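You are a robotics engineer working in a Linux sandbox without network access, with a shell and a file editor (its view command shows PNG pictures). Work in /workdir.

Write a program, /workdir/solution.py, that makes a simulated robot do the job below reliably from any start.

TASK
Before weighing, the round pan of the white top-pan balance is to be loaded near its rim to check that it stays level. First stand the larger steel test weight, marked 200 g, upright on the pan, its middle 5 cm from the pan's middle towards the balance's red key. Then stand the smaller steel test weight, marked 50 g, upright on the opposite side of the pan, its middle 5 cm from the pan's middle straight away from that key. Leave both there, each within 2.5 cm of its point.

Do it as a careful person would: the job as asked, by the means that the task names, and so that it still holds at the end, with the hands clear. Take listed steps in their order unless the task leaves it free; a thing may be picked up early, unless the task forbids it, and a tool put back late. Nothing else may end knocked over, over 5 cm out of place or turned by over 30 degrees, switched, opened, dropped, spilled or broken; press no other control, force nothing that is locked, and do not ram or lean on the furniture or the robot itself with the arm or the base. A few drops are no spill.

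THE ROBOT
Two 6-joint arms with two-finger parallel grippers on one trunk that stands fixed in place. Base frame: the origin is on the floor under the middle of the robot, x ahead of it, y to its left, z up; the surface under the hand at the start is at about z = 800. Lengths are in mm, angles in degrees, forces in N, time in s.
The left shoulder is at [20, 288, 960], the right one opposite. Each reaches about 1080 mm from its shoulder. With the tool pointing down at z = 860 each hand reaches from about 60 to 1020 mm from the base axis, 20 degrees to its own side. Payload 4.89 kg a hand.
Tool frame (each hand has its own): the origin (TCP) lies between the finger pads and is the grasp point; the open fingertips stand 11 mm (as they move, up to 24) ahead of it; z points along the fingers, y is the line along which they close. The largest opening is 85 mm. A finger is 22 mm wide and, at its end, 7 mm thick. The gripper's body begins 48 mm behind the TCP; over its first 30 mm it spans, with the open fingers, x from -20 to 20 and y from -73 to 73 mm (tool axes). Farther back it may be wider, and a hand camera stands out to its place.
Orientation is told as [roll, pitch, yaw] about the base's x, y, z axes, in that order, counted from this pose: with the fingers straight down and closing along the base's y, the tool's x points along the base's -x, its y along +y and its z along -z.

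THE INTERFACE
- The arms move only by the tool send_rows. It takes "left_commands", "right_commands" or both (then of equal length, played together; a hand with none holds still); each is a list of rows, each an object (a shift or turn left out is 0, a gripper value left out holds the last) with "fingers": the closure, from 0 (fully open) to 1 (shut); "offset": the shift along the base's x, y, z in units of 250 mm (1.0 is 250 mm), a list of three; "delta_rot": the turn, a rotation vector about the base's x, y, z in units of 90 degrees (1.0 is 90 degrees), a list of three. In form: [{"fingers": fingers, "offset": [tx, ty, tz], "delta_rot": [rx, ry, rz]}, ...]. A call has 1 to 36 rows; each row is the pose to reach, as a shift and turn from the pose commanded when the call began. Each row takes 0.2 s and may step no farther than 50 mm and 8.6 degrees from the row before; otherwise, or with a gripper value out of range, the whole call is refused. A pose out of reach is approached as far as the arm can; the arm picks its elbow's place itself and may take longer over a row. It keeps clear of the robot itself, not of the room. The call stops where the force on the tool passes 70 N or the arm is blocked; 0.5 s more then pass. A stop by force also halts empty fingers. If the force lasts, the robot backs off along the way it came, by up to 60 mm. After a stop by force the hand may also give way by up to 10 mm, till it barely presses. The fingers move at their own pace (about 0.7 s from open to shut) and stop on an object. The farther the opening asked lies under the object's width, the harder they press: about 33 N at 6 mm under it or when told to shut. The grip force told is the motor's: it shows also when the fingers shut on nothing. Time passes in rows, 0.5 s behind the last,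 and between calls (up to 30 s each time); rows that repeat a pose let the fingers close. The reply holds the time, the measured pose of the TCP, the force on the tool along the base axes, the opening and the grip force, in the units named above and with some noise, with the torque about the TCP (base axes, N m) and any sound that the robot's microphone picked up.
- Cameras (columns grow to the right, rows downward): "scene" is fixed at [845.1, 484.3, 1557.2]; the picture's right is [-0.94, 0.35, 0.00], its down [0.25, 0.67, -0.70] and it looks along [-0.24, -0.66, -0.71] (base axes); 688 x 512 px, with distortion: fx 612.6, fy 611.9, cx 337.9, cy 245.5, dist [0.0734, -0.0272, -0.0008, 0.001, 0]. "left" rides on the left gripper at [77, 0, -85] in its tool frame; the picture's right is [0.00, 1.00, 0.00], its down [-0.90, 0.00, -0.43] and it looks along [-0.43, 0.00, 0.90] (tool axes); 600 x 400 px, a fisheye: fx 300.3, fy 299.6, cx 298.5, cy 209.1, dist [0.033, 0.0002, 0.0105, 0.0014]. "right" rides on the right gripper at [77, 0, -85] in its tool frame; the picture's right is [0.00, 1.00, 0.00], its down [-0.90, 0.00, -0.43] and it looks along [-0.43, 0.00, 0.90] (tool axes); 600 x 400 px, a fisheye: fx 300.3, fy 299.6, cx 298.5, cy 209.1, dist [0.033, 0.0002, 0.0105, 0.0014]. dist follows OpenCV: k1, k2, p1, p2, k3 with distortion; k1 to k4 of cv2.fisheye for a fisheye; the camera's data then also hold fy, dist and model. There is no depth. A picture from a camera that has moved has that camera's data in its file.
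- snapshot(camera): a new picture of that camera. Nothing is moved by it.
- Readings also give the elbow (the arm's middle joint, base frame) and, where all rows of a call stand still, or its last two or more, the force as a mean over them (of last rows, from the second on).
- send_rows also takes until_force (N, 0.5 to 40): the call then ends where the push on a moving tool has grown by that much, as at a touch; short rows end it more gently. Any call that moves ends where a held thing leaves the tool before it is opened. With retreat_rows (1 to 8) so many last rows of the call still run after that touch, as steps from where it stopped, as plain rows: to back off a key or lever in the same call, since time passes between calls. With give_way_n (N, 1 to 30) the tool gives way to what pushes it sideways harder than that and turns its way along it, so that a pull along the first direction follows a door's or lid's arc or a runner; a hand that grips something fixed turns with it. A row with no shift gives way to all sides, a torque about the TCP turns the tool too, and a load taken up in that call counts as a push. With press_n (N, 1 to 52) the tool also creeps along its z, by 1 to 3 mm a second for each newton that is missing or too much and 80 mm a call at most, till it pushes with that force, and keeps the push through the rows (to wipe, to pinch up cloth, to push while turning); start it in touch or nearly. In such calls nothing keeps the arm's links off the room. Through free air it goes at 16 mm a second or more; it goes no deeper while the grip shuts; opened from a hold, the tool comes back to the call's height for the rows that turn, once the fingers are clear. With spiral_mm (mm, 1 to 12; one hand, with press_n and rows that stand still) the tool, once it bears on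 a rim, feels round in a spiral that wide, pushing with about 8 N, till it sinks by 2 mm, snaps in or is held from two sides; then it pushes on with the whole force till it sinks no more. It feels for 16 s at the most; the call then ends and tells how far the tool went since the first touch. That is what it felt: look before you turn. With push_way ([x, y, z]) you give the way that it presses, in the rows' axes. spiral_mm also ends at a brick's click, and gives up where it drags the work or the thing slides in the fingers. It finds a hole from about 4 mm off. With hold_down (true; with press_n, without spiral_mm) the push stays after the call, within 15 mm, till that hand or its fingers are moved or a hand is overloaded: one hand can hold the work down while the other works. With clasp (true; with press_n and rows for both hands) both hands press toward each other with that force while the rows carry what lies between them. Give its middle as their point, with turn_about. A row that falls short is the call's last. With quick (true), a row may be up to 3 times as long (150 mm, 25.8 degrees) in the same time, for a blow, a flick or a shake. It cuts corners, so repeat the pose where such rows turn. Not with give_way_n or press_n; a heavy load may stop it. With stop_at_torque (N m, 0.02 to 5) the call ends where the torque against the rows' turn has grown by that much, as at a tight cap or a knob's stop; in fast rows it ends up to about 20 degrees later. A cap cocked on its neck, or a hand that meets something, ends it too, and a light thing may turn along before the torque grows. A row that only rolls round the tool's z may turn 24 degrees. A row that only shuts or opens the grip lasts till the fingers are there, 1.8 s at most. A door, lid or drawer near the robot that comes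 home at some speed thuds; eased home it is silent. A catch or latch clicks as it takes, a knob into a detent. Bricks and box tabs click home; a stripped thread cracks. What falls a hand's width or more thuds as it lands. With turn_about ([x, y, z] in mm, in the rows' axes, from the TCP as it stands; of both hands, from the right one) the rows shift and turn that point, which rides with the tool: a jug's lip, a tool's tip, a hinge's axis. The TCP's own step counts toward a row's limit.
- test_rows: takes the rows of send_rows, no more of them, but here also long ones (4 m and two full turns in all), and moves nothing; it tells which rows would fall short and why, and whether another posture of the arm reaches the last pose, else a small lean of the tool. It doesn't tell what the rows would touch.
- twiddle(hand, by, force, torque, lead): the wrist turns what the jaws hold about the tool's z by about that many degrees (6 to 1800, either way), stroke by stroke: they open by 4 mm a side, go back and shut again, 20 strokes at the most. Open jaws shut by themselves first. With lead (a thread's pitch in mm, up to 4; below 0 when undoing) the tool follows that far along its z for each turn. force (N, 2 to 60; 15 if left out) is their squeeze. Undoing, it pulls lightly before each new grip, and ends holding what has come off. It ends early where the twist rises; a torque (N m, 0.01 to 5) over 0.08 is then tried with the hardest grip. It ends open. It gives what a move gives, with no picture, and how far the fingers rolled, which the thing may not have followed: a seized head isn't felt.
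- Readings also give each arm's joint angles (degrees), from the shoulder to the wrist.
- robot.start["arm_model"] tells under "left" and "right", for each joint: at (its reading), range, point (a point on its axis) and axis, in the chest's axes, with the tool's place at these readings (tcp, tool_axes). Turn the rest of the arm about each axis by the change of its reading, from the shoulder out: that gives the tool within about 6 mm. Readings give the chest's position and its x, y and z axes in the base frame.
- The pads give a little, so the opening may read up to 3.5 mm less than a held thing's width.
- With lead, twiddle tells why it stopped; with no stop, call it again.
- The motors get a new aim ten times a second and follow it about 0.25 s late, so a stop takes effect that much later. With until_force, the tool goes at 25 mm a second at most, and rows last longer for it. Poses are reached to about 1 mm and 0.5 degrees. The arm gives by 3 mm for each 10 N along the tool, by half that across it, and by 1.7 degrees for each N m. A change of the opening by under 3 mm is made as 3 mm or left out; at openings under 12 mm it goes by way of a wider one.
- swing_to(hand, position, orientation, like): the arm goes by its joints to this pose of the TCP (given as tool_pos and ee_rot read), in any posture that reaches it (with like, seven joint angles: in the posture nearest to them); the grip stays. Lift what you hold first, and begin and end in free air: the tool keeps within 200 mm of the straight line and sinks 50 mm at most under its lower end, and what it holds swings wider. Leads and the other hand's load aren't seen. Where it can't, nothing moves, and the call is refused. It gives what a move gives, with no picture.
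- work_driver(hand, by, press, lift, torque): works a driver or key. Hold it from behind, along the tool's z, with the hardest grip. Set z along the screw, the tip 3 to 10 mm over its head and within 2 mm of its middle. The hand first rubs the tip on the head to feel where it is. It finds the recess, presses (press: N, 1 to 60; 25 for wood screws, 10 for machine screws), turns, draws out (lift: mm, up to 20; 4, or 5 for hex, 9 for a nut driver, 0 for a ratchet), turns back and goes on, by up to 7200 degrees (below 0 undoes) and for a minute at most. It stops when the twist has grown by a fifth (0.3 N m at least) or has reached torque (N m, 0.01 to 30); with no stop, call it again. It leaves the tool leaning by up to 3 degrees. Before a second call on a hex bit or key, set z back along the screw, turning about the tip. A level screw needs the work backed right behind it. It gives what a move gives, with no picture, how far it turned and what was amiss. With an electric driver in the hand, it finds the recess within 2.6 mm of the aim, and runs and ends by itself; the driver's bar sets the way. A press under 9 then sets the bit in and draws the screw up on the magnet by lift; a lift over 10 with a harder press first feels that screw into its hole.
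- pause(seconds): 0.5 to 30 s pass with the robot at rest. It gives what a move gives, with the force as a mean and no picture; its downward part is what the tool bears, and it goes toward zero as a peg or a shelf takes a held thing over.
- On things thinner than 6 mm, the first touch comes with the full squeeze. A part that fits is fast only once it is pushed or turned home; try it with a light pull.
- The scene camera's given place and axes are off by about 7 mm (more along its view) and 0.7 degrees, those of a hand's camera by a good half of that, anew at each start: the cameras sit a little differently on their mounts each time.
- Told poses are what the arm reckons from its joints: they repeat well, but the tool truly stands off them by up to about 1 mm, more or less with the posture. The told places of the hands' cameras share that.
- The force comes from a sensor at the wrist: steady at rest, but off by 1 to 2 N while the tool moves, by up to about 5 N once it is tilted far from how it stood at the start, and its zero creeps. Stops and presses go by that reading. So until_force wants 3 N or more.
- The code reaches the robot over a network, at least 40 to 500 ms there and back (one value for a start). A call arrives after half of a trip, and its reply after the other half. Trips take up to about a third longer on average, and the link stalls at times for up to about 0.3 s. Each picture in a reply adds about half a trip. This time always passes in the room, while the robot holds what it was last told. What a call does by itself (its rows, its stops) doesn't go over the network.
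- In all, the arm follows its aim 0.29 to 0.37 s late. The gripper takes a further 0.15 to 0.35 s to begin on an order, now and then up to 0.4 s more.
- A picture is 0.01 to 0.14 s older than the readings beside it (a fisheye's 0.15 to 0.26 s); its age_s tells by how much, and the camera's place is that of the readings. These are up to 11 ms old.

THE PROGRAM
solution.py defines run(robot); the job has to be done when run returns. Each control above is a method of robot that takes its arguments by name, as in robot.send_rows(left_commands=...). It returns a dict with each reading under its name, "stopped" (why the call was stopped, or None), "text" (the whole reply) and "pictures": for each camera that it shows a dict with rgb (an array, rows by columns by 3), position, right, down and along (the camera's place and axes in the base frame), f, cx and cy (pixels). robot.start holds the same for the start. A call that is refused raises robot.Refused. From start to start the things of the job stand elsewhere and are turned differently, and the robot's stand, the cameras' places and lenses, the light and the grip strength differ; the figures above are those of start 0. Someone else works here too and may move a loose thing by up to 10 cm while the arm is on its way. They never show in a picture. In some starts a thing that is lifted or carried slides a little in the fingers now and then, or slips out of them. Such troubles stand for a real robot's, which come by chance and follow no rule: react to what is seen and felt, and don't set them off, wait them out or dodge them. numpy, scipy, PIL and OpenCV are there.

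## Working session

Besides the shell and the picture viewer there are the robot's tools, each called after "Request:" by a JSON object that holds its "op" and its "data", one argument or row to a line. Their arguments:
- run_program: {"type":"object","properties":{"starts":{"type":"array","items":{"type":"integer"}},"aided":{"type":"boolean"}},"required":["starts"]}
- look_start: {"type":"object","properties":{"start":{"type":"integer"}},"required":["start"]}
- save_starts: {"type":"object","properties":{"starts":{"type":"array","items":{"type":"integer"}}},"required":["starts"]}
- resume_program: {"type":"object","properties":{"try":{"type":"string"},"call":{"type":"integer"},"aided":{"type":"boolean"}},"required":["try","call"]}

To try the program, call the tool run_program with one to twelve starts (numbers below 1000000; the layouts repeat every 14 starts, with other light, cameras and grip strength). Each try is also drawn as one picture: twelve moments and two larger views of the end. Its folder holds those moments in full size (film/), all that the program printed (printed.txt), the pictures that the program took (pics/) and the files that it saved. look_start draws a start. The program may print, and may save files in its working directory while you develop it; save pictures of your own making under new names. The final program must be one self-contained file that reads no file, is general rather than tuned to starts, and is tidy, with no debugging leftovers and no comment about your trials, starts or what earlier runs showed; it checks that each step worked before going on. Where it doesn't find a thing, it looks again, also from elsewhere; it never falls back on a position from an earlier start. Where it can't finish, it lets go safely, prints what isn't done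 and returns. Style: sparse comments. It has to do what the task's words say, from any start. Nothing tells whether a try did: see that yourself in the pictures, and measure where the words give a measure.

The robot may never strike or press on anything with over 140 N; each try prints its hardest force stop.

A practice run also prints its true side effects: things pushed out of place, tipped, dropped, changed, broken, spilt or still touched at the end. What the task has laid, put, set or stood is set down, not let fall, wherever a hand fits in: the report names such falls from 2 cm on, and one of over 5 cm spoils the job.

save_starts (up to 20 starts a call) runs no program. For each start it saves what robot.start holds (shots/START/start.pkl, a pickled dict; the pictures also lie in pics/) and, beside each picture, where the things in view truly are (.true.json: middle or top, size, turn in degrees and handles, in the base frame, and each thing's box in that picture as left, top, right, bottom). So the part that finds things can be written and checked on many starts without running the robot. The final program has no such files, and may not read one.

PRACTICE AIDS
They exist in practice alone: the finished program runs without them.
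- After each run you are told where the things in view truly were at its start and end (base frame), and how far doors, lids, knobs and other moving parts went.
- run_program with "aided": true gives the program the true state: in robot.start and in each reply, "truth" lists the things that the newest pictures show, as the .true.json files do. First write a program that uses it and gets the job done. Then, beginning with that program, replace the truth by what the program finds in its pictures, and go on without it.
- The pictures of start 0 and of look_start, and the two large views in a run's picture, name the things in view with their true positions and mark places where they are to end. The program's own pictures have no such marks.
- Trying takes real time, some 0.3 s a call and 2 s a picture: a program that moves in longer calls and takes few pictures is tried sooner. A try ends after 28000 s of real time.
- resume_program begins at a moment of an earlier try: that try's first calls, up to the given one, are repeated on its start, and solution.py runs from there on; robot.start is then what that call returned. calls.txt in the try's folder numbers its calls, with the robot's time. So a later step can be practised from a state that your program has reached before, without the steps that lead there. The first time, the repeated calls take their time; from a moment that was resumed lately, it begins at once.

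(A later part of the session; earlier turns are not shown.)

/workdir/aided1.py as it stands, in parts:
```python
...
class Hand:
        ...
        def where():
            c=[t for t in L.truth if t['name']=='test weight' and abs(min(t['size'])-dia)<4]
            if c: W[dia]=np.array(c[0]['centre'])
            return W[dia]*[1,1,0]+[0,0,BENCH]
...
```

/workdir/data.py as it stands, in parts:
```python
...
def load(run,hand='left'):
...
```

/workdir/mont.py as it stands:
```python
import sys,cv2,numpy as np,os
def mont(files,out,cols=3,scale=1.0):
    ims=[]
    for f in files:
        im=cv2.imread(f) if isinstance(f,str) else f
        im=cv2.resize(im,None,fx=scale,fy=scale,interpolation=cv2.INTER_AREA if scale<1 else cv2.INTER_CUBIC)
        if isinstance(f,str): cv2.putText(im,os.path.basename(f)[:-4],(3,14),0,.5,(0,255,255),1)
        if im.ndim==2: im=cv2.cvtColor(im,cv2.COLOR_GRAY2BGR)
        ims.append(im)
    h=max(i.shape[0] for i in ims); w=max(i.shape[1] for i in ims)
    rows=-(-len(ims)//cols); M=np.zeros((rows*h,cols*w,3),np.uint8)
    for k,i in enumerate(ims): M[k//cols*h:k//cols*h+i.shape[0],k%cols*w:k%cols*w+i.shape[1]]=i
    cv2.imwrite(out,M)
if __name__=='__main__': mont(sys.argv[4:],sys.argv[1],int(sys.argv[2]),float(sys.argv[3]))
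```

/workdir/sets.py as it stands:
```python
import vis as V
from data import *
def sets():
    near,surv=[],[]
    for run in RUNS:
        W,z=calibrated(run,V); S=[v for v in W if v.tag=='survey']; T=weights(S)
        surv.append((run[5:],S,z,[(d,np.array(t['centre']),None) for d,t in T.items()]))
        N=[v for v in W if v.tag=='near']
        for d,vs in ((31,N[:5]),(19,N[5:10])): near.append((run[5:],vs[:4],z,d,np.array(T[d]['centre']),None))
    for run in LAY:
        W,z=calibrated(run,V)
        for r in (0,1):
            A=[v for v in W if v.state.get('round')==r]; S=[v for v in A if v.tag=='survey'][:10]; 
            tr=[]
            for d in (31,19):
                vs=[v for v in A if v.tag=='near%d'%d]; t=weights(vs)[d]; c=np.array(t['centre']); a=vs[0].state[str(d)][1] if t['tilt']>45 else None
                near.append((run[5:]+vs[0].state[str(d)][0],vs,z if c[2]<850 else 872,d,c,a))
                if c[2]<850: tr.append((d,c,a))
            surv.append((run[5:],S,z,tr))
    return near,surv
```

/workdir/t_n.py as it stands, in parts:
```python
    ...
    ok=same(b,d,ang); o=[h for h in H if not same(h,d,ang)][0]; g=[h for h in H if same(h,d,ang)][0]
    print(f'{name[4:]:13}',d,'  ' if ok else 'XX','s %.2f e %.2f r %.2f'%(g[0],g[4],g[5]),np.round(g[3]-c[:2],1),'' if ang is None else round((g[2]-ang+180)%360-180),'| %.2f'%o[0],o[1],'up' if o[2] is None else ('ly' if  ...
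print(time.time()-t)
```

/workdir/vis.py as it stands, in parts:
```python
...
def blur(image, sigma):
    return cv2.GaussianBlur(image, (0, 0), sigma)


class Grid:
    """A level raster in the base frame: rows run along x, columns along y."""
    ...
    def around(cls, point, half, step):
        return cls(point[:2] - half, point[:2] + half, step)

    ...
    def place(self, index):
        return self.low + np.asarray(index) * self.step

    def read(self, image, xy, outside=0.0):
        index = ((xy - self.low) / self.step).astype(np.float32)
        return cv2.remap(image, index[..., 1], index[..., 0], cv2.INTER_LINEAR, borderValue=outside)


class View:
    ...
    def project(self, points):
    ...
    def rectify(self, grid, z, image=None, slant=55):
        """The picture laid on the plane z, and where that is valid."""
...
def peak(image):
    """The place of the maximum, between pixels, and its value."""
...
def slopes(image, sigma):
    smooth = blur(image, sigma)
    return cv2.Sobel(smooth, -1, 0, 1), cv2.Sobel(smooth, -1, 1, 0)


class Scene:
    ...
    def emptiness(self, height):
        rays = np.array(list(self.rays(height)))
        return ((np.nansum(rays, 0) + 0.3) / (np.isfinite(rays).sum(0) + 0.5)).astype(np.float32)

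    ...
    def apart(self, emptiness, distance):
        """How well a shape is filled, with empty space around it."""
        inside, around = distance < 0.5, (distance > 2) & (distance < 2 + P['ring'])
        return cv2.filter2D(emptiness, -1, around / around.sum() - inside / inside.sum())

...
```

```bash
cd /workdir && cat aided1.py | sed -n 35,200p; ls runs/006_start2/pics | head -80 | tr '\n' ' '; cat > /tmp/m.py <<'E'
import sys; sys.path.insert(0,'/workdir')
import vis as V
from data import *
from sets import sets
from mont import mont
near,surv=sets()
for i,n in enumerate(near): print(i,n[0],n[3],n[4],n[5])
E
python /tmp/m.py
```

```text
        json.dump(LOG,open('log.json','w'))
LOG=[]
def P(*a):
    with open('out.txt','a') as f: print(*a,file=f)
def run(robot):
    L,Rh=Hand(robot,'left'),Hand(robot,'right')
    T=robot.start['truth']
    pan=np.array([t['top'] for t in T if t['name']=='top pan balance pan'][0]); key=pan+[-159,65,-33]
    W={t['size'][0]:np.array(t['centre']) for t in T if t['name']=='test weight'}
    Rh.go([420,-700,1250])
    L.go([500,200,1100],25,30)
    for x,y,az in [(580,190,15),(580,60,5),(580,-70,-5),(580,-200,-15),(560,-330,-30),(430,-330,-30),(440,-200,-15),(440,-70,0),(440,60,15),(440,190,25)]:
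        L.go([x,y,990],az,30); L.snap('survey')
    for d in [(-150,0,180),(-90,45,150),(-90,-45,150)]:
        L.go(pan+d,5,30); L.snap('pan')
    u=(key-pan)*[1,1,0]; u/=np.linalg.norm(u)
    for dia,goal in ((31,pan+50*u),(19,pan-50*u)):
        def where():
            c=[t for t in L.truth if t['name']=='test weight' and abs(min(t['size'])-dia)<4]
            if c: W[dia]=np.array(c[0]['centre'])
            return W[dia]*[1,1,0]+[0,0,BENCH]
        w=where()
        L.go(L.pos*[1,1,0]+[0,0,1000])
        L.go(w+[-40,0,135],0 if w[1]<50 else 10,30); L.snap('near'); w=where()
        for d in [(-50,65,135),(-50,-65,135),(-100,0,135),(-30,0,90)]:
            L.go(w+d); L.snap('near'); w=where()
        g=w+[-7,0,29]
        L.go(g+[-15,0,35],f=1-(dia+26)/85); L.snap('pre')
        if np.linalg.norm(where()+[-7,0,29]-g)>2:
            P('MOVED'); g=where()+[-7,0,29]; L.go(L.pos+[0,0,60]); L.go(g+[-15,0,95]); L.go(g+[-15,0,35]); L.snap('pre')
        L.go(g,step=10)
        L.go(g,f=1,hold=4); L.snap('grip')
        L.go(g+[0,0,20],step=10,hold=3)
        front=pan*[1,1,0]+[-270,32,g[2]+20]
        L.go([min(front[0],g[0]),front[1],front[2]],step=25) if g[0]<front[0] else L.go([front[0],g[1],front[2]],step=25)
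        L.go(front,5,step=25)
        L.go(front+[30,0,75],step=25); L.snap('carry')
        pl=goal+[-7,0,29]
        if dia==19:
            L.go(pan+[-110,-25,28+22],step=25); L.go(pan+[-40,-35,28+22],step=25)
        L.go(pl+[0,0,20],step=25);L.snap('over')
        L.go(pl+[0,0,6],step=10)
        L.go(pl+[0,0,-5],step=1.5,hold=0,until_force=4)
        L.go(L.pos,f=1-(dia+26)/85,hold=4)
        L.go(L.pos+[-25,0,70],step=15); L.snap('check')
        for d in [(-70,50,130),(-70,-50,130)]:
            L.go(pan+d,f=0); L.snap('check')
    L.go(pan+[-250,50,200])
000_left.json 000_left.png 000_right.json 000_right.png 000_scene.json 000_scene.png 009_left.json 009_left.png 011_left.json 011_left.png 013_left.json 013_left.png 016_left.json 016_left.png 018_left.json 018_left.png 020_left.json 020_left.png 023_left.json 023_left.png 025_left.json 025_left.png 027_left.json 027_left.png 030_left.json 030_left.png 047_left.json 047_left.png 064_left.json 064_left.png 078_left.json 078_left.png 092_left.json 092_left.png 096_left.json 096_left.png 099_left.json 099_left.png 101_left.json 101_left.png 103_left.json 103_left.png 105_left.json 105_left.png 108_left.json 108_left.png 110_left.json 110_left.png 112_left.json 112_left.png 114_left.json 114_left.png 117_left.json 117_left.png 119_left.json 119_left.png 121_left.json 121_left.png 123_left.json 123_left.png 126_left.json 126_left.png 128_left.json 128_left.png 131_left.json 131_left.png 133_left.json 133_left.png 136_left.json 136_left.png 138_left.json 138_left.png 140_left.json 140_left.png 156_left.json 156_left.png 170_left.json 170_left.png 174_left.json 174_left.png 0 003_start0 31 [ 560. -128.  822.] None
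1 003_start0 19 [ 456. -245.  814.] None
2 004_start1 31 [419. -99. 822.] None
3 004_start1 19 [372.  41. 814.] None
4 004_start2 31 [ 487. -138.  822.] None
5 004_start2 19 [581.  29. 814.] None
6 004_start3 31 [ 478. -162.  822.] None
7 004_start3 19 [ 490. -104.  814.] None
8 004_start4 31 [563.   6. 822.] None
9 004_start4 19 [453. -58. 814.] None
10 004_start5 31 [ 452. -105.  822.] None
11 004_start5 19 [582. -91. 814.] None
12 003_start6 31 [514. -54. 822.] None
13 003_start6 19 [ 644. -239.  814.] None
14 004_start7 31 [ 454. -143.  822.] None
15 004_start7 19 [ 627. -278.  814.] None
16 004_start8 31 [485.   6. 822.] None
17 004_start8 19 [ 515. -172.  814.] None
18 004_start9 31 [516. -36. 822.] None
19 004_start9 19 [669. 123. 814.] None
20 004_start10 31 [ 559. -173.  822.] None
21 004_start10 19 [ 463. -311.  814.] None
22 004_start11 31 [444. -88. 822.] None
23 004_start11 19 [ 550. -171.  814.] None
24 004_start12 31 [458. -92. 822.] None
25 004_start12 19 [354. -35. 814.] None
26 004_start13 31 [412.  25. 822.] None
27 004_start13 19 [ 473. -183.  814.] None
28 006_start11front 31 [664.  63. 815.] 2.453226498909805
29 006_start11pan 19 [821.  63. 882.] 7.507748991855316
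30 006_start11free 31 [476. -71. 815.] 47.97756535411202
31 006_start11glass 19 [ 645. -262.  810.] -0.7148391580680133
32 006_start13pan 31 [822.  84. 887.] 28.7064315610281
33 006_start13front 19 [656.  79. 810.] 219.59685894479313
34 006_start13glass 31 [ 635. -272.  815.] 5.49634499165251
35 006_start13free 19 [ 530. -164.  810.] 154.84090029733625
36 006_start2free 31 [ 469. -154.  815.] 17.480389501280346
37 006_start2pan 19 [777.  71. 882.] 6.615965517093012
38 006_start2front 31 [610.  90. 815.] 171.9763466426003
39 006_start2glass 19 [ 593. -237.  810.] 4.35600229044303
40 006_start5front 31 [649.  72. 815.] 48.83561155274172
41 006_start5pan 19 [826.  68. 882.] 37.59744666628423
42 006_start5free 31 [ 487. -120.  815.] 135.96628813408924
43 006_start5glass 19 [ 649. -223.  810.] -11.649422460013751
44 006_start6free 31 [ 526. -147.  815.] 131.67038014410093
45 006_start6pan 19 [827.   4. 882.] 14.534686778887247
46 006_start6front 31 [652.   1. 815.] 20.791614896544147
47 006_start6glass 19 [ 643. -234.  810.] -10.957913889391339
48 006_start8free 31 [ 403. -209.  815.] -4.5947805835362585
49 006_start8front 19 [610.  17. 810.] 36.59423174251516
50 006_start8pan 31 [778.  16. 887.] 15.751301655975567
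51 006_start8glass 19 [ 594. -286.  810.] 9.21392221681728
```

View /workdir/start0/pics/000_scene.png

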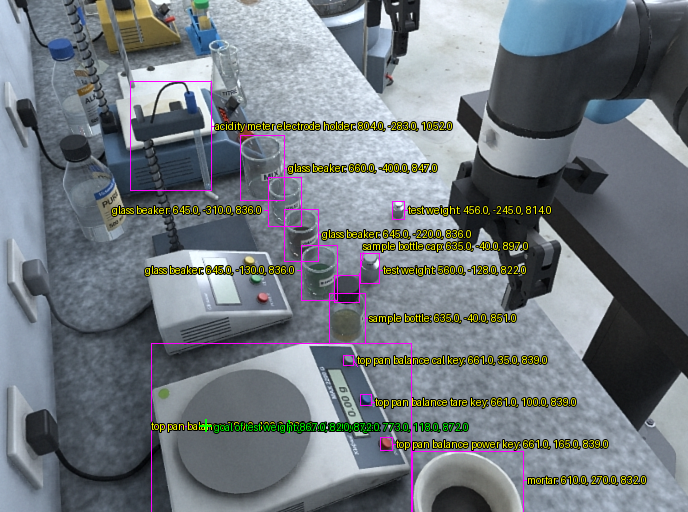

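```bash
cd /workdir && cat > /tmp/m.py <<'E'
import sys; sys.path.insert(0,'/workdir')
import vis as V
from data import *
from sets import sets
from mont import mont
near,surv=sets()
ims=[]
for i in (28,30,31,33,35,36,38,39,42,43,44,49,29,32,41,50):
    n=near[i]
    for v in n[1][-2:]:
        p=v.project(n[4]).astype(int)
        im=cv2.copyMakeBorder(v.rgb[:,:,::-1],60,60,60,60,cv2.BORDER_CONSTANT)[p[1]+10:p[1]+110,p[0]+10:p[0]+110]
        ims.append(cv2.resize(im,None,fx=1.7,fy=1.7,interpolation=cv2.INTER_CUBIC))
mont(ims,'/tmp/a.png',8)
mont([v.file for v in near[36][1][-2:]]+[v.file for v in near[41][1][-2:]],'/tmp/b.png',2)
E
python /tmp/m.py
```

```text
(no output)
```

View /tmp/a.png

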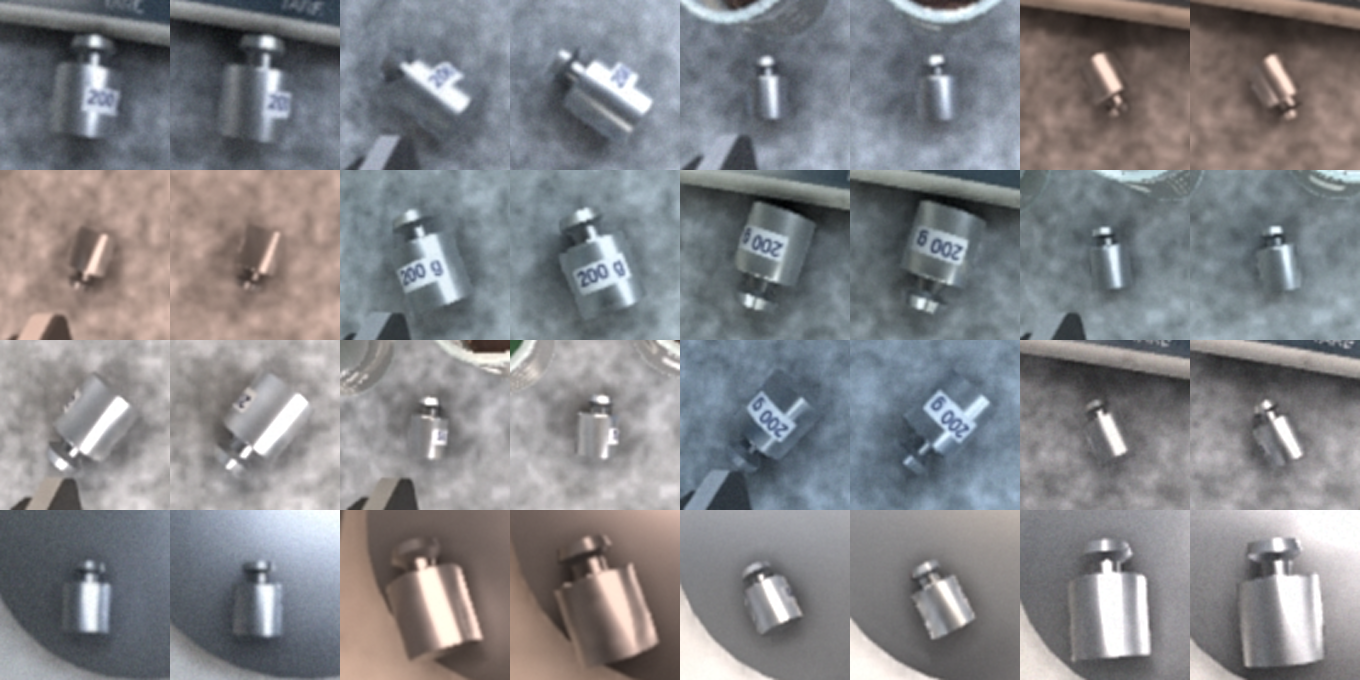

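View /tmp/b.png

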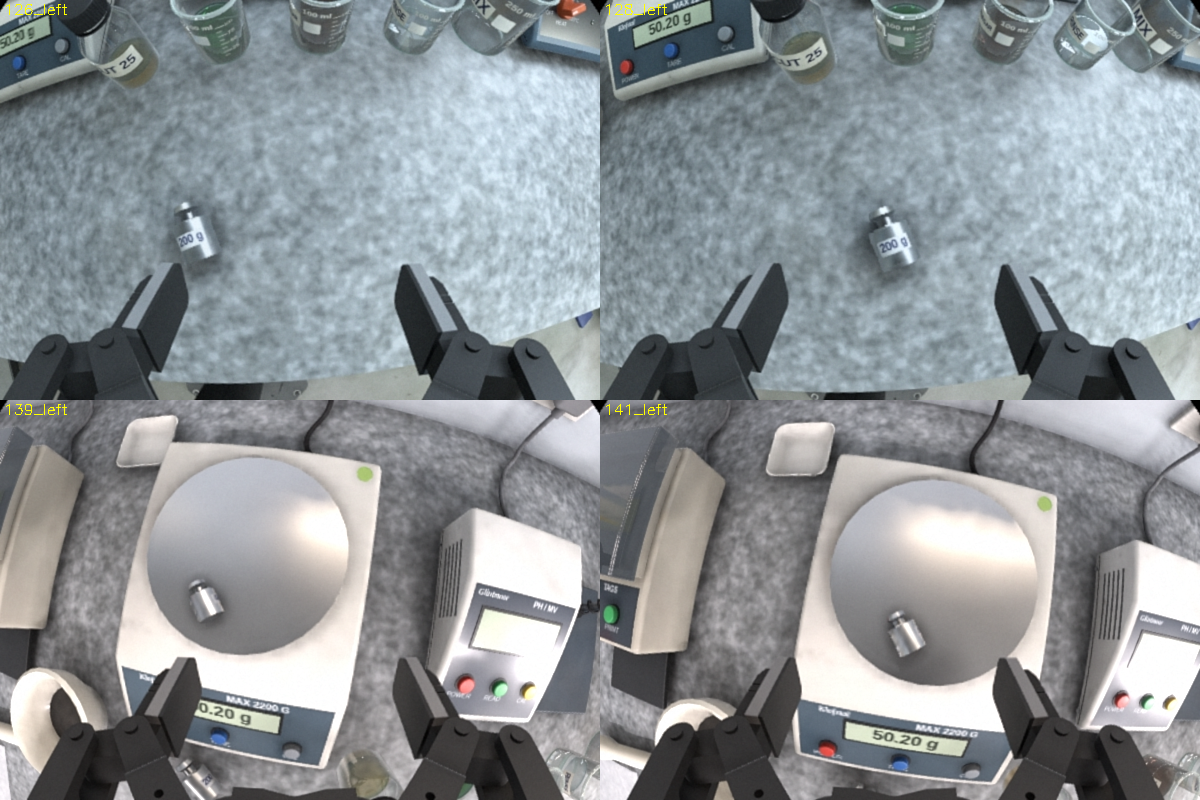

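```bash
cd /workdir && ls runs/004_start1 && cat runs/004_start1/printed.txt | tail -5 | cut -c1-600; cat > v2.py <<'E'
import numpy as np, cv2
from vis import *
Q=dict(se=0.8,c=1.5,stripe=1.0,side=1.0,base=1.0,sh=1.0,k1=1.0,k2=1.0,neck=1.0,ks=1.0,arc=60,floor=0.0)
class Sc(Scene):
    def __init__(s,views,grid,floor,textured=False):
        super().__init__(views,grid,floor,textured); s.cache={}
    def edges(s,height):
        if height not in s.cache:
            total,count=np.zeros(s.grid.shape,np.complex64),np.zeros(s.grid.shape,np.float32)
            for view in s.views:
                flat,valid=view.rectify(s.grid,s.floor+height)
                if valid.any():
                    gx,gy=slopes(flat,Q['se']/s.grid.step)
                    power=gx*gx+gy*gy
                    total+=(gy-1j*gx)**2*(valid/(power+Q['c']*np.median(power[valid])+Q['floor']*s.grid.step**2+1e-8))
                    count+=valid
            s.cache[height]=total/(count+0.5)
        return s.cache[height]
    def match(s,curve,turn=0.):
        """curve: places (complex), heights, tangents (complex), shares"""
        spin=np.exp(1j*np.radians(turn)); pad=int(np.abs(curve[0]).max()/s.grid.step)+2
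        total=np.zeros(s.grid.shape,np.float32); h,w=s.grid.shape
        for level in np.unique(curve[1]):
            e=np.pad(s.edges(level),pad); er,ei=np.ascontiguousarray(e.real),np.ascontiguousarray(e.imag)
            sel=curve[1]==level
            for p,t,a in zip(curve[0][sel]*spin/s.grid.step,curve[2][sel]*spin,curve[3][sel]):
                r,c=pad+round(p.real),pad+round(p.imag); k=a*t*t
                total+=np.float32(k.real)*er[r:r+h,c:c+w]+np.float32(k.imag)*ei[r:r+h,c:c+w]
        return total
def pack(parts,R):
    p,h,t,a=(np.concatenate([np.broadcast_to(x[i],x[0].shape) for x in parts]) for i in range(4))
    return p,np.round(h/2)*2.,t,a/np.abs(a).sum()
def upright(k):
    u=np.exp(2j*np.pi*np.arange(36)/36)
    return pack([(k.radius*u,k.body,1j*u,1.),(0.66*k.radius*u,0.96*k.height,1j*u,1.)],k.radius)
def lying(k,only=None):
    R,H=k.radius,k.height; parts={}
    def line(a,b,v,h,n): return (np.linspace(a,b,n)-.5)*H+1j*v*R,h*R
    def arc(a,r,n):
        f=np.radians(np.linspace(-Q['arc'],Q['arc'],n)); return (a-.5)*H+1j*r*R*np.sin(f),R+r*R*np.cos(f)
    parts['side']=[(*line(.04,.68,s,1,9),1+0j) for s in(-1,1)]
    parts['stripe']=[(*line(.05,.67,v,1+np.sqrt(1-v*v),7),1+0j) for v in(-.75,-.45,-.15,.15,.45,.75)]
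    parts['base']=[(*arc(0,1,13),1j)]; parts['sh']=[(*arc(.72,1,13),1j)]
    parts['k1']=[(*arc(.86,.66,8),1j)]; parts['k2']=[(*arc(1,.6,8),1j)]
    parts['neck']=[(*line(.77,.81,s*.42,1,2),1+0j) for s in(-1,1)]
    parts['ks']=[(*line(.9,.95,s*.66,1,2),1+0j) for s in(-1,1)]
    return pack([(*x,Q[n] if only is None else 1.) for n in parts if only in(None,n) for x in parts[n]],R)
E
cat > t_l.py <<'E'
import vis as V,v2,time,sys,pickle
from data import *
from sets import sets
from mont import mont
near,surv=sets()
for a in sys.argv[1:]: k,v=a.split('='); v2.Q[k]=float(v)
K={31:V.LARGE,19:V.SMALL}
t=time.time(); canon={31:[],19:[]}; poses={}
for ni,(name,vs,z,d,c,ang) in enumerate(near):
    if ang is None: continue
    sc=v2.Sc(vs,V.Grid.around(c+[.3,-.4,0],50,0.7),z)
    H=[]; cur=v2.lying(K[d])
    for a in range(0,360,6):
        tot=sc.match(cur,a)[45:-45,45:-45]; idx,val=V.peak(tot); H.append((val,a,sc.grid.place(idx+45)))
    H.sort(key=lambda h:-h[0]); df=lambda h:(h[1]-ang+180)%360-180
    g=[h for h in H if abs(df(h))<45][0]; o=[h for h in H if abs(df(h))>=45][0]
    print(f'{name[4:]:13}',d,'  ' if g[0]>o[0] else 'XX','%.2f'%g[0],np.round(g[2]-c[:2],1),round(df(g)),'| %.2f'%o[0],round(df(o)),np.round(o[2]-c[:2]))
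    poses[ni]=(g[2],g[1])
    R=K[d].radius; sp=np.exp(1j*np.radians(g[1])); u,v=np.mgrid[-2.2:2.2:.03,-1.5:1.5:.03]*R; p=(u+1j*v)*sp+g[2][0]+1j*g[2][1]; xy=np.dstack([p.real,p.imag])
    canon[d].append([ (lambda e:((sc.grid.read(e.real.copy(),xy)+1j*sc.grid.read(e.imag.copy(),xy))/sp**2))(sc.edges(round(h*R/2)*2.)) for h in(.3,1,1.33,1.66,2)])
print(time.time()-t); pickle.dump(poses,open('poses.pkl','wb'))
ims=[]
for d in canon:
    for e in np.mean(canon[d],0):
        ims.append(cv2.resize(np.clip(128+400*e.real,0,255).astype(np.uint8)[::-1],None,fx=2,fy=2))
mont(ims,'/tmp/a.png',5)
E
python t_l.py
```

```text
calls.txt
film
film.png
log.json
out.txt
pics
printed.txt
solution.py
start11front  31    0.34 [-0.5  0.2] -2 | 0.25 -176 [-14.  -1.]
start11pan    19 XX 0.41 [-0.1 -0. ] -2 | 0.43 178 [-9. -0.]
start11free   31    0.28 [-5.2  2.2] 0 | 0.26 -180 [-14.  -7.]
start11glass  19 XX 0.29 [-0.4  0.6] 1 | 0.31 175 [-9.  1.]
start13pan    31    0.39 [-0.5 -1. ] 1 | 0.36 175 [-12.  -8.]
start13front  19    0.31 [-1.4  0.5] 2 | 0.28 -178 [5. 6.]
start13glass  31    0.30 [-0.6 -0.6] 1 | 0.28 175 [-14.  -1.]
start13free   19    0.30 [-1.2 -0.7] 1 | 0.29 -179 [ 6. -4.]
start2free    31    0.27 [-2.   0.1] 1 | 0.24 -179 [-14.  -4.]
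start2pan     19    0.43 [-0.8 -1.4] -1 | 0.42 179 [-9. -2.]
start2front   31 XX 0.30 [-0.5  0.5] -4 | 0.31 -178 [12. -3.]
start2glass   19    0.30 [-1.6  2. ] 2 | 0.29 -178 [-10.   1.]
start5front   31    0.37 [ 0.8 -0.6] 5 | 0.31 179 [ -9. -10.]
start5pan     19    0.44 [0.1 0. ] -2 | 0.40 -176 [-7. -5.]
start5free    31 XX 0.29 [ 0.3 -0.9] 2 | 0.30 -178 [ 10. -10.]
start5glass   19    0.29 [-0. -1.] 0 | 0.27 -174 [-8. -0.]
start6free    31 XX 0.18 [ 2.  -0.7] 0 | 0.19 -180 [  9. -12.]
start6pan     19    0.45 [ 0.7 -0.8] -3 | 0.44 177 [-8. -2.]
start6front   31    0.27 [ 0.8 -0.5] 3 | 0.23 177 [-12.  -5.]
start6glass   19    0.32 [ 0.3 -1.7] -1 | 0.29 179 [-8.  2.]
start8free    31    0.28 [-2.2  0.2] -1 | 0.26 179 [-15.   1.]
start8front   19    0.28 [-4.2  2.2] -1 | 0.28 179 [-10.  -4.]
start8pan     31    0.42 [-1.5 -0.7] 2 | 0.41 -178 [-14.  -5.]
start8glass   19    0.30 [-2. -0.] 3 | 0.30 -171 [-11.  -1.]
4.96504545211792
```

View /tmp/a.png

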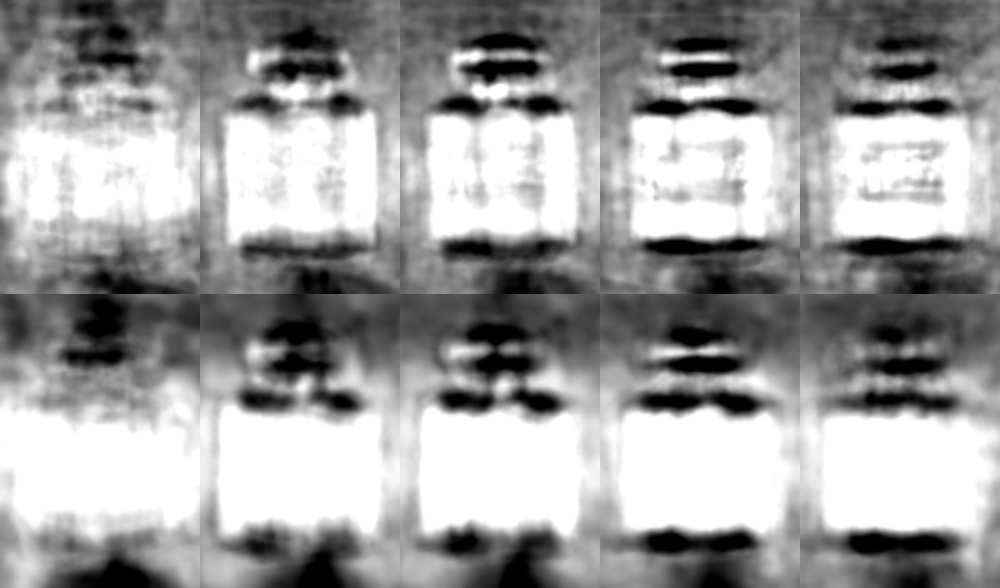

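```bash
cd /workdir && cat > t_k.py <<'E'
import vis as V,v2,time,sys,pickle
from data import *
from sets import sets
near,surv=sets(); poses=pickle.load(open('poses.pkl','rb'))
K={31:V.LARGE,19:V.SMALL}
res={}
for ni,(p,a) in poses.items():
    name,vs,z,d,c,ang=near[ni]; k=K[d]; R,H=k.radius,k.height
    sp=np.exp(1j*np.radians(a)); body=p[0]+1j*p[1]-0.14*H*sp
    def samp(u,v,h):
        out=[]
        for s in (1,-1):
            q=body+s*sp*((u-.36)*H+1j*v*R); P=np.dstack([q.real,q.imag,z+h*R+0*u])
            o=[]
            for vw in vs:
                px=vw.project(P); ok=cv2.remap(vw.clear,px,None,1).min()>.99
                if ok: o.append(cv2.remap(V.blur(vw.grey,.5),px,None,cv2.INTER_CUBIC))
            out.append(np.array(o))
        return out
    u,v=np.mgrid[.77:1.03:14j,-.6:.6:9j]; h=1+np.sqrt(np.maximum(.66**2-v*v,0))*.8
    A=samp(u,v,h)
    u2,v2_=np.mgrid[.77:1.03:14j,.9:1.5:5j]; B=[samp(u2,s*v2_,1.3) for s in(-1,1)]
    f={}
    f['std']=[x.std((1,2)).mean() for x in A]
    f['d2']=[np.abs(np.diff(x,2,axis=1)).mean() for x in A]
    f['dv']=[np.abs(np.diff(x,1,axis=2)).mean() for x in A]
    f['dv2']=[np.abs(x[:,:,4:]-2*x[:,:,2:-2]+x[:,:,:-4]).mean() for x in A]
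    f['res']=[(x-x.mean(2,keepdims=True)).std((1,2)).mean() for x in A]
    f['mix']=[np.abs((lambda y:y[:,:,2:]-y[:,:,:-2])(x[:,2:]-x[:,:-2])).mean() for x in A]
    f['view']=[(x-x.mean((1,2),keepdims=True)).std(0).mean() for x in A]
    print(f'{name[4:]:13}',d,len(A[0]),' '.join('%s %.1f'%(n,x[0]/x[1]) for n,x in f.items()))
E
python t_k.py
```

```text
start11front  31 5 std 3.1 d2 3.5 dv 3.6 dv2 4.7 res 3.1 mix 3.8 view 3.9
start11pan    19 5 std 2.4 d2 2.7 dv 3.2 dv2 4.9 res 3.2 mix 2.8 view 1.7
start11free   31 5 std 3.1 d2 2.9 dv 3.7 dv2 3.7 res 5.0 mix 3.4 view 3.0
start11glass  19 5 std 3.4 d2 4.1 dv 4.8 dv2 8.1 res 3.9 mix 3.7 view 3.9
start13pan    31 5 std 1.0 d2 2.9 dv 1.7 dv2 2.3 res 1.0 mix 1.7 view 0.9
start13front  19 4 std 2.6 d2 5.1 dv 4.2 dv2 6.7 res 2.5 mix 4.7 view 2.5
start13glass  31 5 std 1.8 d2 4.3 dv 2.5 dv2 4.0 res 1.6 mix 3.5 view 3.1
start13free   19 4 std 3.2 d2 5.4 dv 4.8 dv2 6.5 res 3.3 mix 4.4 view 2.3
start2free    31 5 std 2.4 d2 4.4 dv 3.3 dv2 6.1 res 2.3 mix 3.5 view 2.8
start2pan     19 5 std 2.5 d2 4.4 dv 3.9 dv2 5.3 res 2.9 mix 4.4 view 2.1
start2front   31 2 std 0.6 d2 0.7 dv 1.8 dv2 2.0 res 1.1 mix 0.8 view 0.4
start2glass   19 5 std 3.2 d2 6.8 dv 4.4 dv2 3.9 res 5.6 mix 5.2 view 3.9
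start5front   31 5 std 2.5 d2 5.2 dv 2.9 dv2 2.5 res 2.5 mix 2.8 view 1.7
start5pan     19 5 std 3.0 d2 4.8 dv 4.3 dv2 6.5 res 2.8 mix 4.4 view 2.4
start5free    31 4 std 3.3 d2 4.6 dv 4.8 dv2 5.7 res 3.9 mix 4.1 view 2.5
start5glass   19 5 std 3.8 d2 6.7 dv 4.7 dv2 5.2 res 3.7 mix 7.2 view 4.1
start6free    31 4 std 2.8 d2 4.0 dv 3.8 dv2 4.1 res 3.5 mix 3.0 view 2.4
start6pan     19 5 std 3.1 d2 4.2 dv 4.4 dv2 7.1 res 3.7 mix 5.0 view 3.1
start6front   31 5 std 2.2 d2 4.7 dv 4.5 dv2 6.8 res 3.0 mix 4.6 view 2.8
start6glass   19 5 std 2.8 d2 5.9 dv 3.5 dv2 5.2 res 2.1 mix 4.9 view 2.6
start8free    31 5 std 2.3 d2 2.5 dv 2.2 dv2 2.8 res 2.0 mix 3.0 view 3.5
start8front   19 5 std 2.8 d2 4.4 dv 3.7 dv2 3.4 res 3.6 mix 4.0 view 2.6
start8pan     31 5 std 1.2 d2 2.6 dv 2.3 dv2 3.1 res 1.3 mix 2.4 view 1.9
start8glass   19 5 std 3.3 d2 5.5 dv 5.9 dv2 7.9 res 6.4 mix 6.6 view 5.5
```

```bash
cd /workdir && cat > t_u.py <<'E'
import vis as V,v2,time,sys,pickle
from data import *
from sets import sets
from mont import mont
near,surv=sets()
for a in sys.argv[1:]: k,v=a.split('='); v2.Q[k]=float(v)
K={31:V.LARGE,19:V.SMALL}
canon={31:[],19:[]}
for ni,(name,vs,z,d,c,ang) in enumerate(near):
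    if ang is not None: continue
    sc=v2.Sc(vs,V.Grid.around(c+[.3,-.4,0],50,0.7),z)
    tot=sc.match(v2.upright(K[d]))[25:-25,25:-25]; idx,val=V.peak(tot); p=sc.grid.place(idx+25)
    print(f'{name[4:]:9}',d,'%.2f'%val,np.round(p-c[:2],1),end=' | ' if d==31 else '\n')
    R=K[d].radius; r,f=np.mgrid[0.1:1.5:.02,0:2*np.pi:.1]; u=np.exp(1j*f); q=p[0]+1j*p[1]+r*R*u; xy=np.dstack([q.real,q.imag])
    canon[d].append([ (lambda e:((sc.grid.read(e.real.copy(),xy)+1j*sc.grid.read(e.imag.copy(),xy))/(1j*u)**2).real.mean(1))(sc.edges(h*K[d].height)) for h in np.arange(1.2,-.1,-.04)])
ims=[]
for d in canon:
    e=np.mean(canon[d],0); ims.append(cv2.resize(np.clip(128+250*e,0,255).astype(np.uint8),(420,330),interpolation=0))
    for lo,hi in((0,36),(36,70)):
        i,j=np.unravel_index(e[:,lo:hi].argmax(),e[:,lo:hi].shape); print(d,'h',1.2-.04*i,'r',.1+.02*(j+lo),e[i,j+lo])
mont(ims,'/tmp/a.png',5)
E
python t_u.py
```

```text
start0    31 0.52 [ 0.3 -0.8] | start0    19 0.43 [-0.  -0.3]
start1    31 0.43 [-1.9 -1.1] | start1    19 0.37 [-1.5 -1.4]
start2    31 0.55 [-0.8 -0.1] | start2    19 0.49 [-1.6 -1.5]
start3    31 0.52 [-0.1 -0.3] | start3    19 0.46 [10.  16.9]
start4    31 0.54 [-0.8 -1.2] | start4    19 0.42 [-1.2 -0.7]
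start5    31 0.42 [-0.5  0. ] | start5    19 0.38 [ 0.2 -0.7]
start6    31 0.56 [ 0.9 -0.8] | start6    19 0.47 [ 0.3 -1.3]
start7    31 0.49 [ 0.  -1.3] | start7    19 0.43 [ 2.  -1.2]
start8    31 0.53 [-0.9 -0.1] | start8    19 0.42 [-0.9  0.1]
start9    31 0.53 [0.5 0. ] | start9    19 0.51 [ 7.1 -3.6]
start10   31 0.45 [-0.4 -2.2] | start10   19 0.36 [ 1.9 -1.6]
start11   31 0.51 [-0.1  0.1] | start11   19 0.42 [-0.8 -0.4]
start12   31 0.54 [-0.   0.9] | start12   19 0.44 [-0.5  0.4]
start13   31 0.50 [-0.1 -0.9] | start13   19 0.46 [-0.6 -1.4]
31 h 0.96 r 0.66 0.5214928996908625
31 h 0.72 r 0.98 0.48458561782615467
19 h 0.96 r 0.66 0.4499535633199662
19 h 0.6799999999999999 r 1.02 0.4023817704401405
```

View /tmp/a.png

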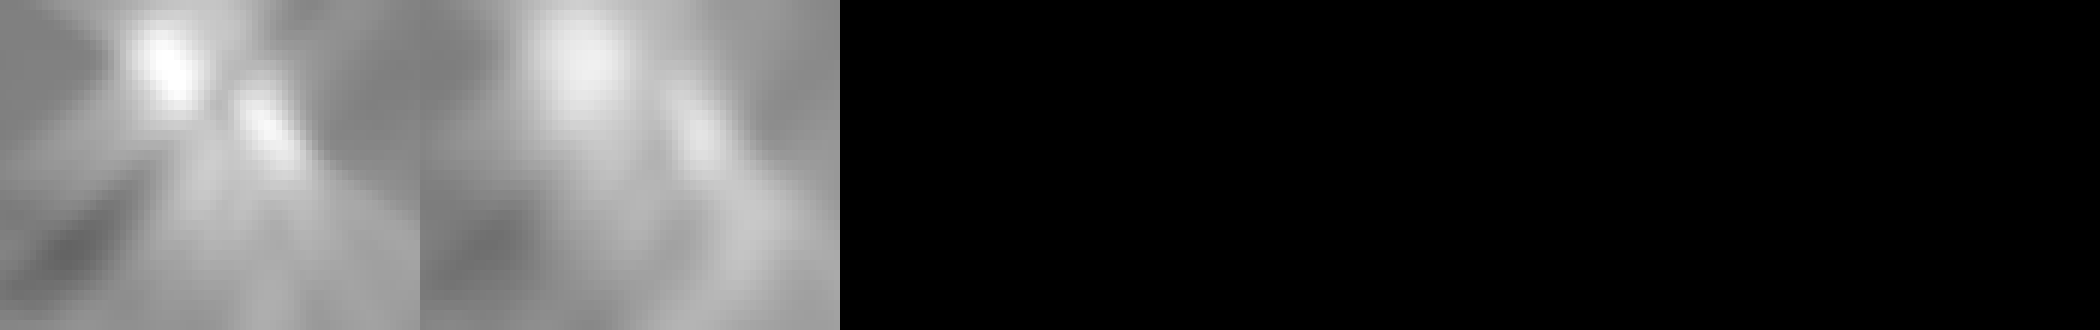

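```bash
cd /workdir && cat > t_s.py <<'E'
import vis as V,v2,time,sys,pickle
from data import *
from sets import sets
from mont import mont
near,surv=sets()
for a in sys.argv[1:]: k,v=a.split('='); v2.Q[k]=float(v)
K={31:V.LARGE,19:V.SMALL}
ims=[]
for si,(name,vs,z,T) in enumerate(surv):
    if si%2: continue
    t0=time.time()
    sc=v2.Sc(vs,V.Grid((300,-420),(780,280),1.25),z,True)
    line=name[4:]
    for d,c,ang in T:
        k=K[d]; half=np.ceil((k.height*.65+12)/1.25); x,y=np.mgrid[-half:half+1,-half:half+1]*1.25
        emp=sc.emptiness(k.radius)
        if ang is None: e=sc.match(v2.upright(k)); r=sc.apart(emp,np.hypot(x,y)-k.radius)
        else:
            cur=v2.lying(k); e=np.max([sc.match(cur,a) for a in range(0,180,15)],0); r=sc.apart(emp,np.hypot(x,y)-k.radius*1.1)
        far=np.linalg.norm(sc.grid.xy-c[:2],axis=2)>25; nr=np.linalg.norm(sc.grid.xy-c[:2],axis=2)<10
        s=e+.5*r; i=np.unravel_index(np.where(far,s,-9).argmax(),s.shape)
        line+=' | %d %s e %.2f/%.2f r %.2f/%.2f s %.2f/%.2f %s'%(d,'u' if ang is None else 'l',e[nr].max(),e[far].max(),r[nr].max(),r[far].max(),s[nr].max(),s[far].max(),sc.grid.place(i).round())
    print(line,'%.0fs'%(time.time()-t0))
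    if si in(0,8,14,20):
        Hm=np.zeros(sc.grid.shape,np.float32)
        for h in range(5,115,7):
            rays=np.nan_to_num(np.array(list(sc.rays(h)))); rays=np.sort(rays,0)
            Hm[V.blur(rays[-2:].mean(0).astype(np.float32),1.5)<.5]=h+4
        ims+=[(emp*255).astype(np.uint8)[::-1,::-1],(Hm*2.2).astype(np.uint8)[::-1,::-1]]
mont(ims,'/tmp/a.png',2,.8)
E
python t_s.py
```

```text
start0 | 31 u e 0.43/0.41 r 0.32/0.48 s 0.59/0.43 [ 742. -191.] | 19 u e 0.35/0.20 r 0.43/0.31 s 0.47/0.27 [651. 186.] 1s
start2 | 31 u e 0.44/0.43 r 0.30/0.53 s 0.55/0.42 [ 740. -241.] | 19 u e 0.42/0.22 r 0.42/0.32 s 0.59/0.27 [650. 136.] 1s
start4 | 31 u e 0.43/0.42 r 0.38/0.27 s 0.61/0.44 [ 741. -241.] | 19 u e 0.34/0.21 r 0.00/0.35 s 0.34/0.31 [556.  10.] 1s
start6 | 31 u e 0.46/0.32 r 0.37/0.46 s 0.60/0.33 [708. -68.] | 19 u e 0.51/0.26 r 0.30/0.35 s 0.62/0.38 [609. 272.] 1s
start8 | 31 u e 0.44/0.44 r 0.28/0.59 s 0.50/0.45 [ 740. -290.] | 19 u e 0.33/0.23 r 0.44/0.32 s 0.51/0.33 [558. 272.] 1s
start10 | 31 u e 0.42/0.31 r 0.38/0.55 s 0.60/0.33 [756. -16.] | 19 u e 0.27/0.24 r 0.35/0.33 s 0.41/0.31 [751. -16.] 1s
start12 | 31 u e 0.38/0.43 r 0.09/0.35 s 0.36/0.45 [ 741. -189.] | 19 u e 0.00/0.20 r -0.00/0.32 s -0.00/0.28 [651. 188.] 1s
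start11 | 31 l e 0.30/0.32 r 0.19/0.32 s 0.34/0.39 [689. 131.] 2s
start13 | 19 l e 0.27/0.29 r 0.42/0.37 s 0.41/0.37 [692. 139.] 2s
start2 | 31 l e 0.23/0.27 r 0.29/0.27 s 0.28/0.38 [642. 130.] 2s
start5 | 31 l e 0.28/0.27 r 0.33/0.31 s 0.36/0.38 [695. 130.] 2s
start6 | 31 l e 0.15/0.31 r 0.33/0.44 s 0.25/0.39 [690.  80.] 2s
start8 | 31 l e 0.23/0.28 r 0.02/0.46 s 0.23/0.36 [642.  80.] | 19 l e 0.26/0.24 r 0.35/0.39 s 0.38/0.33 [555. 279.] 3s
```

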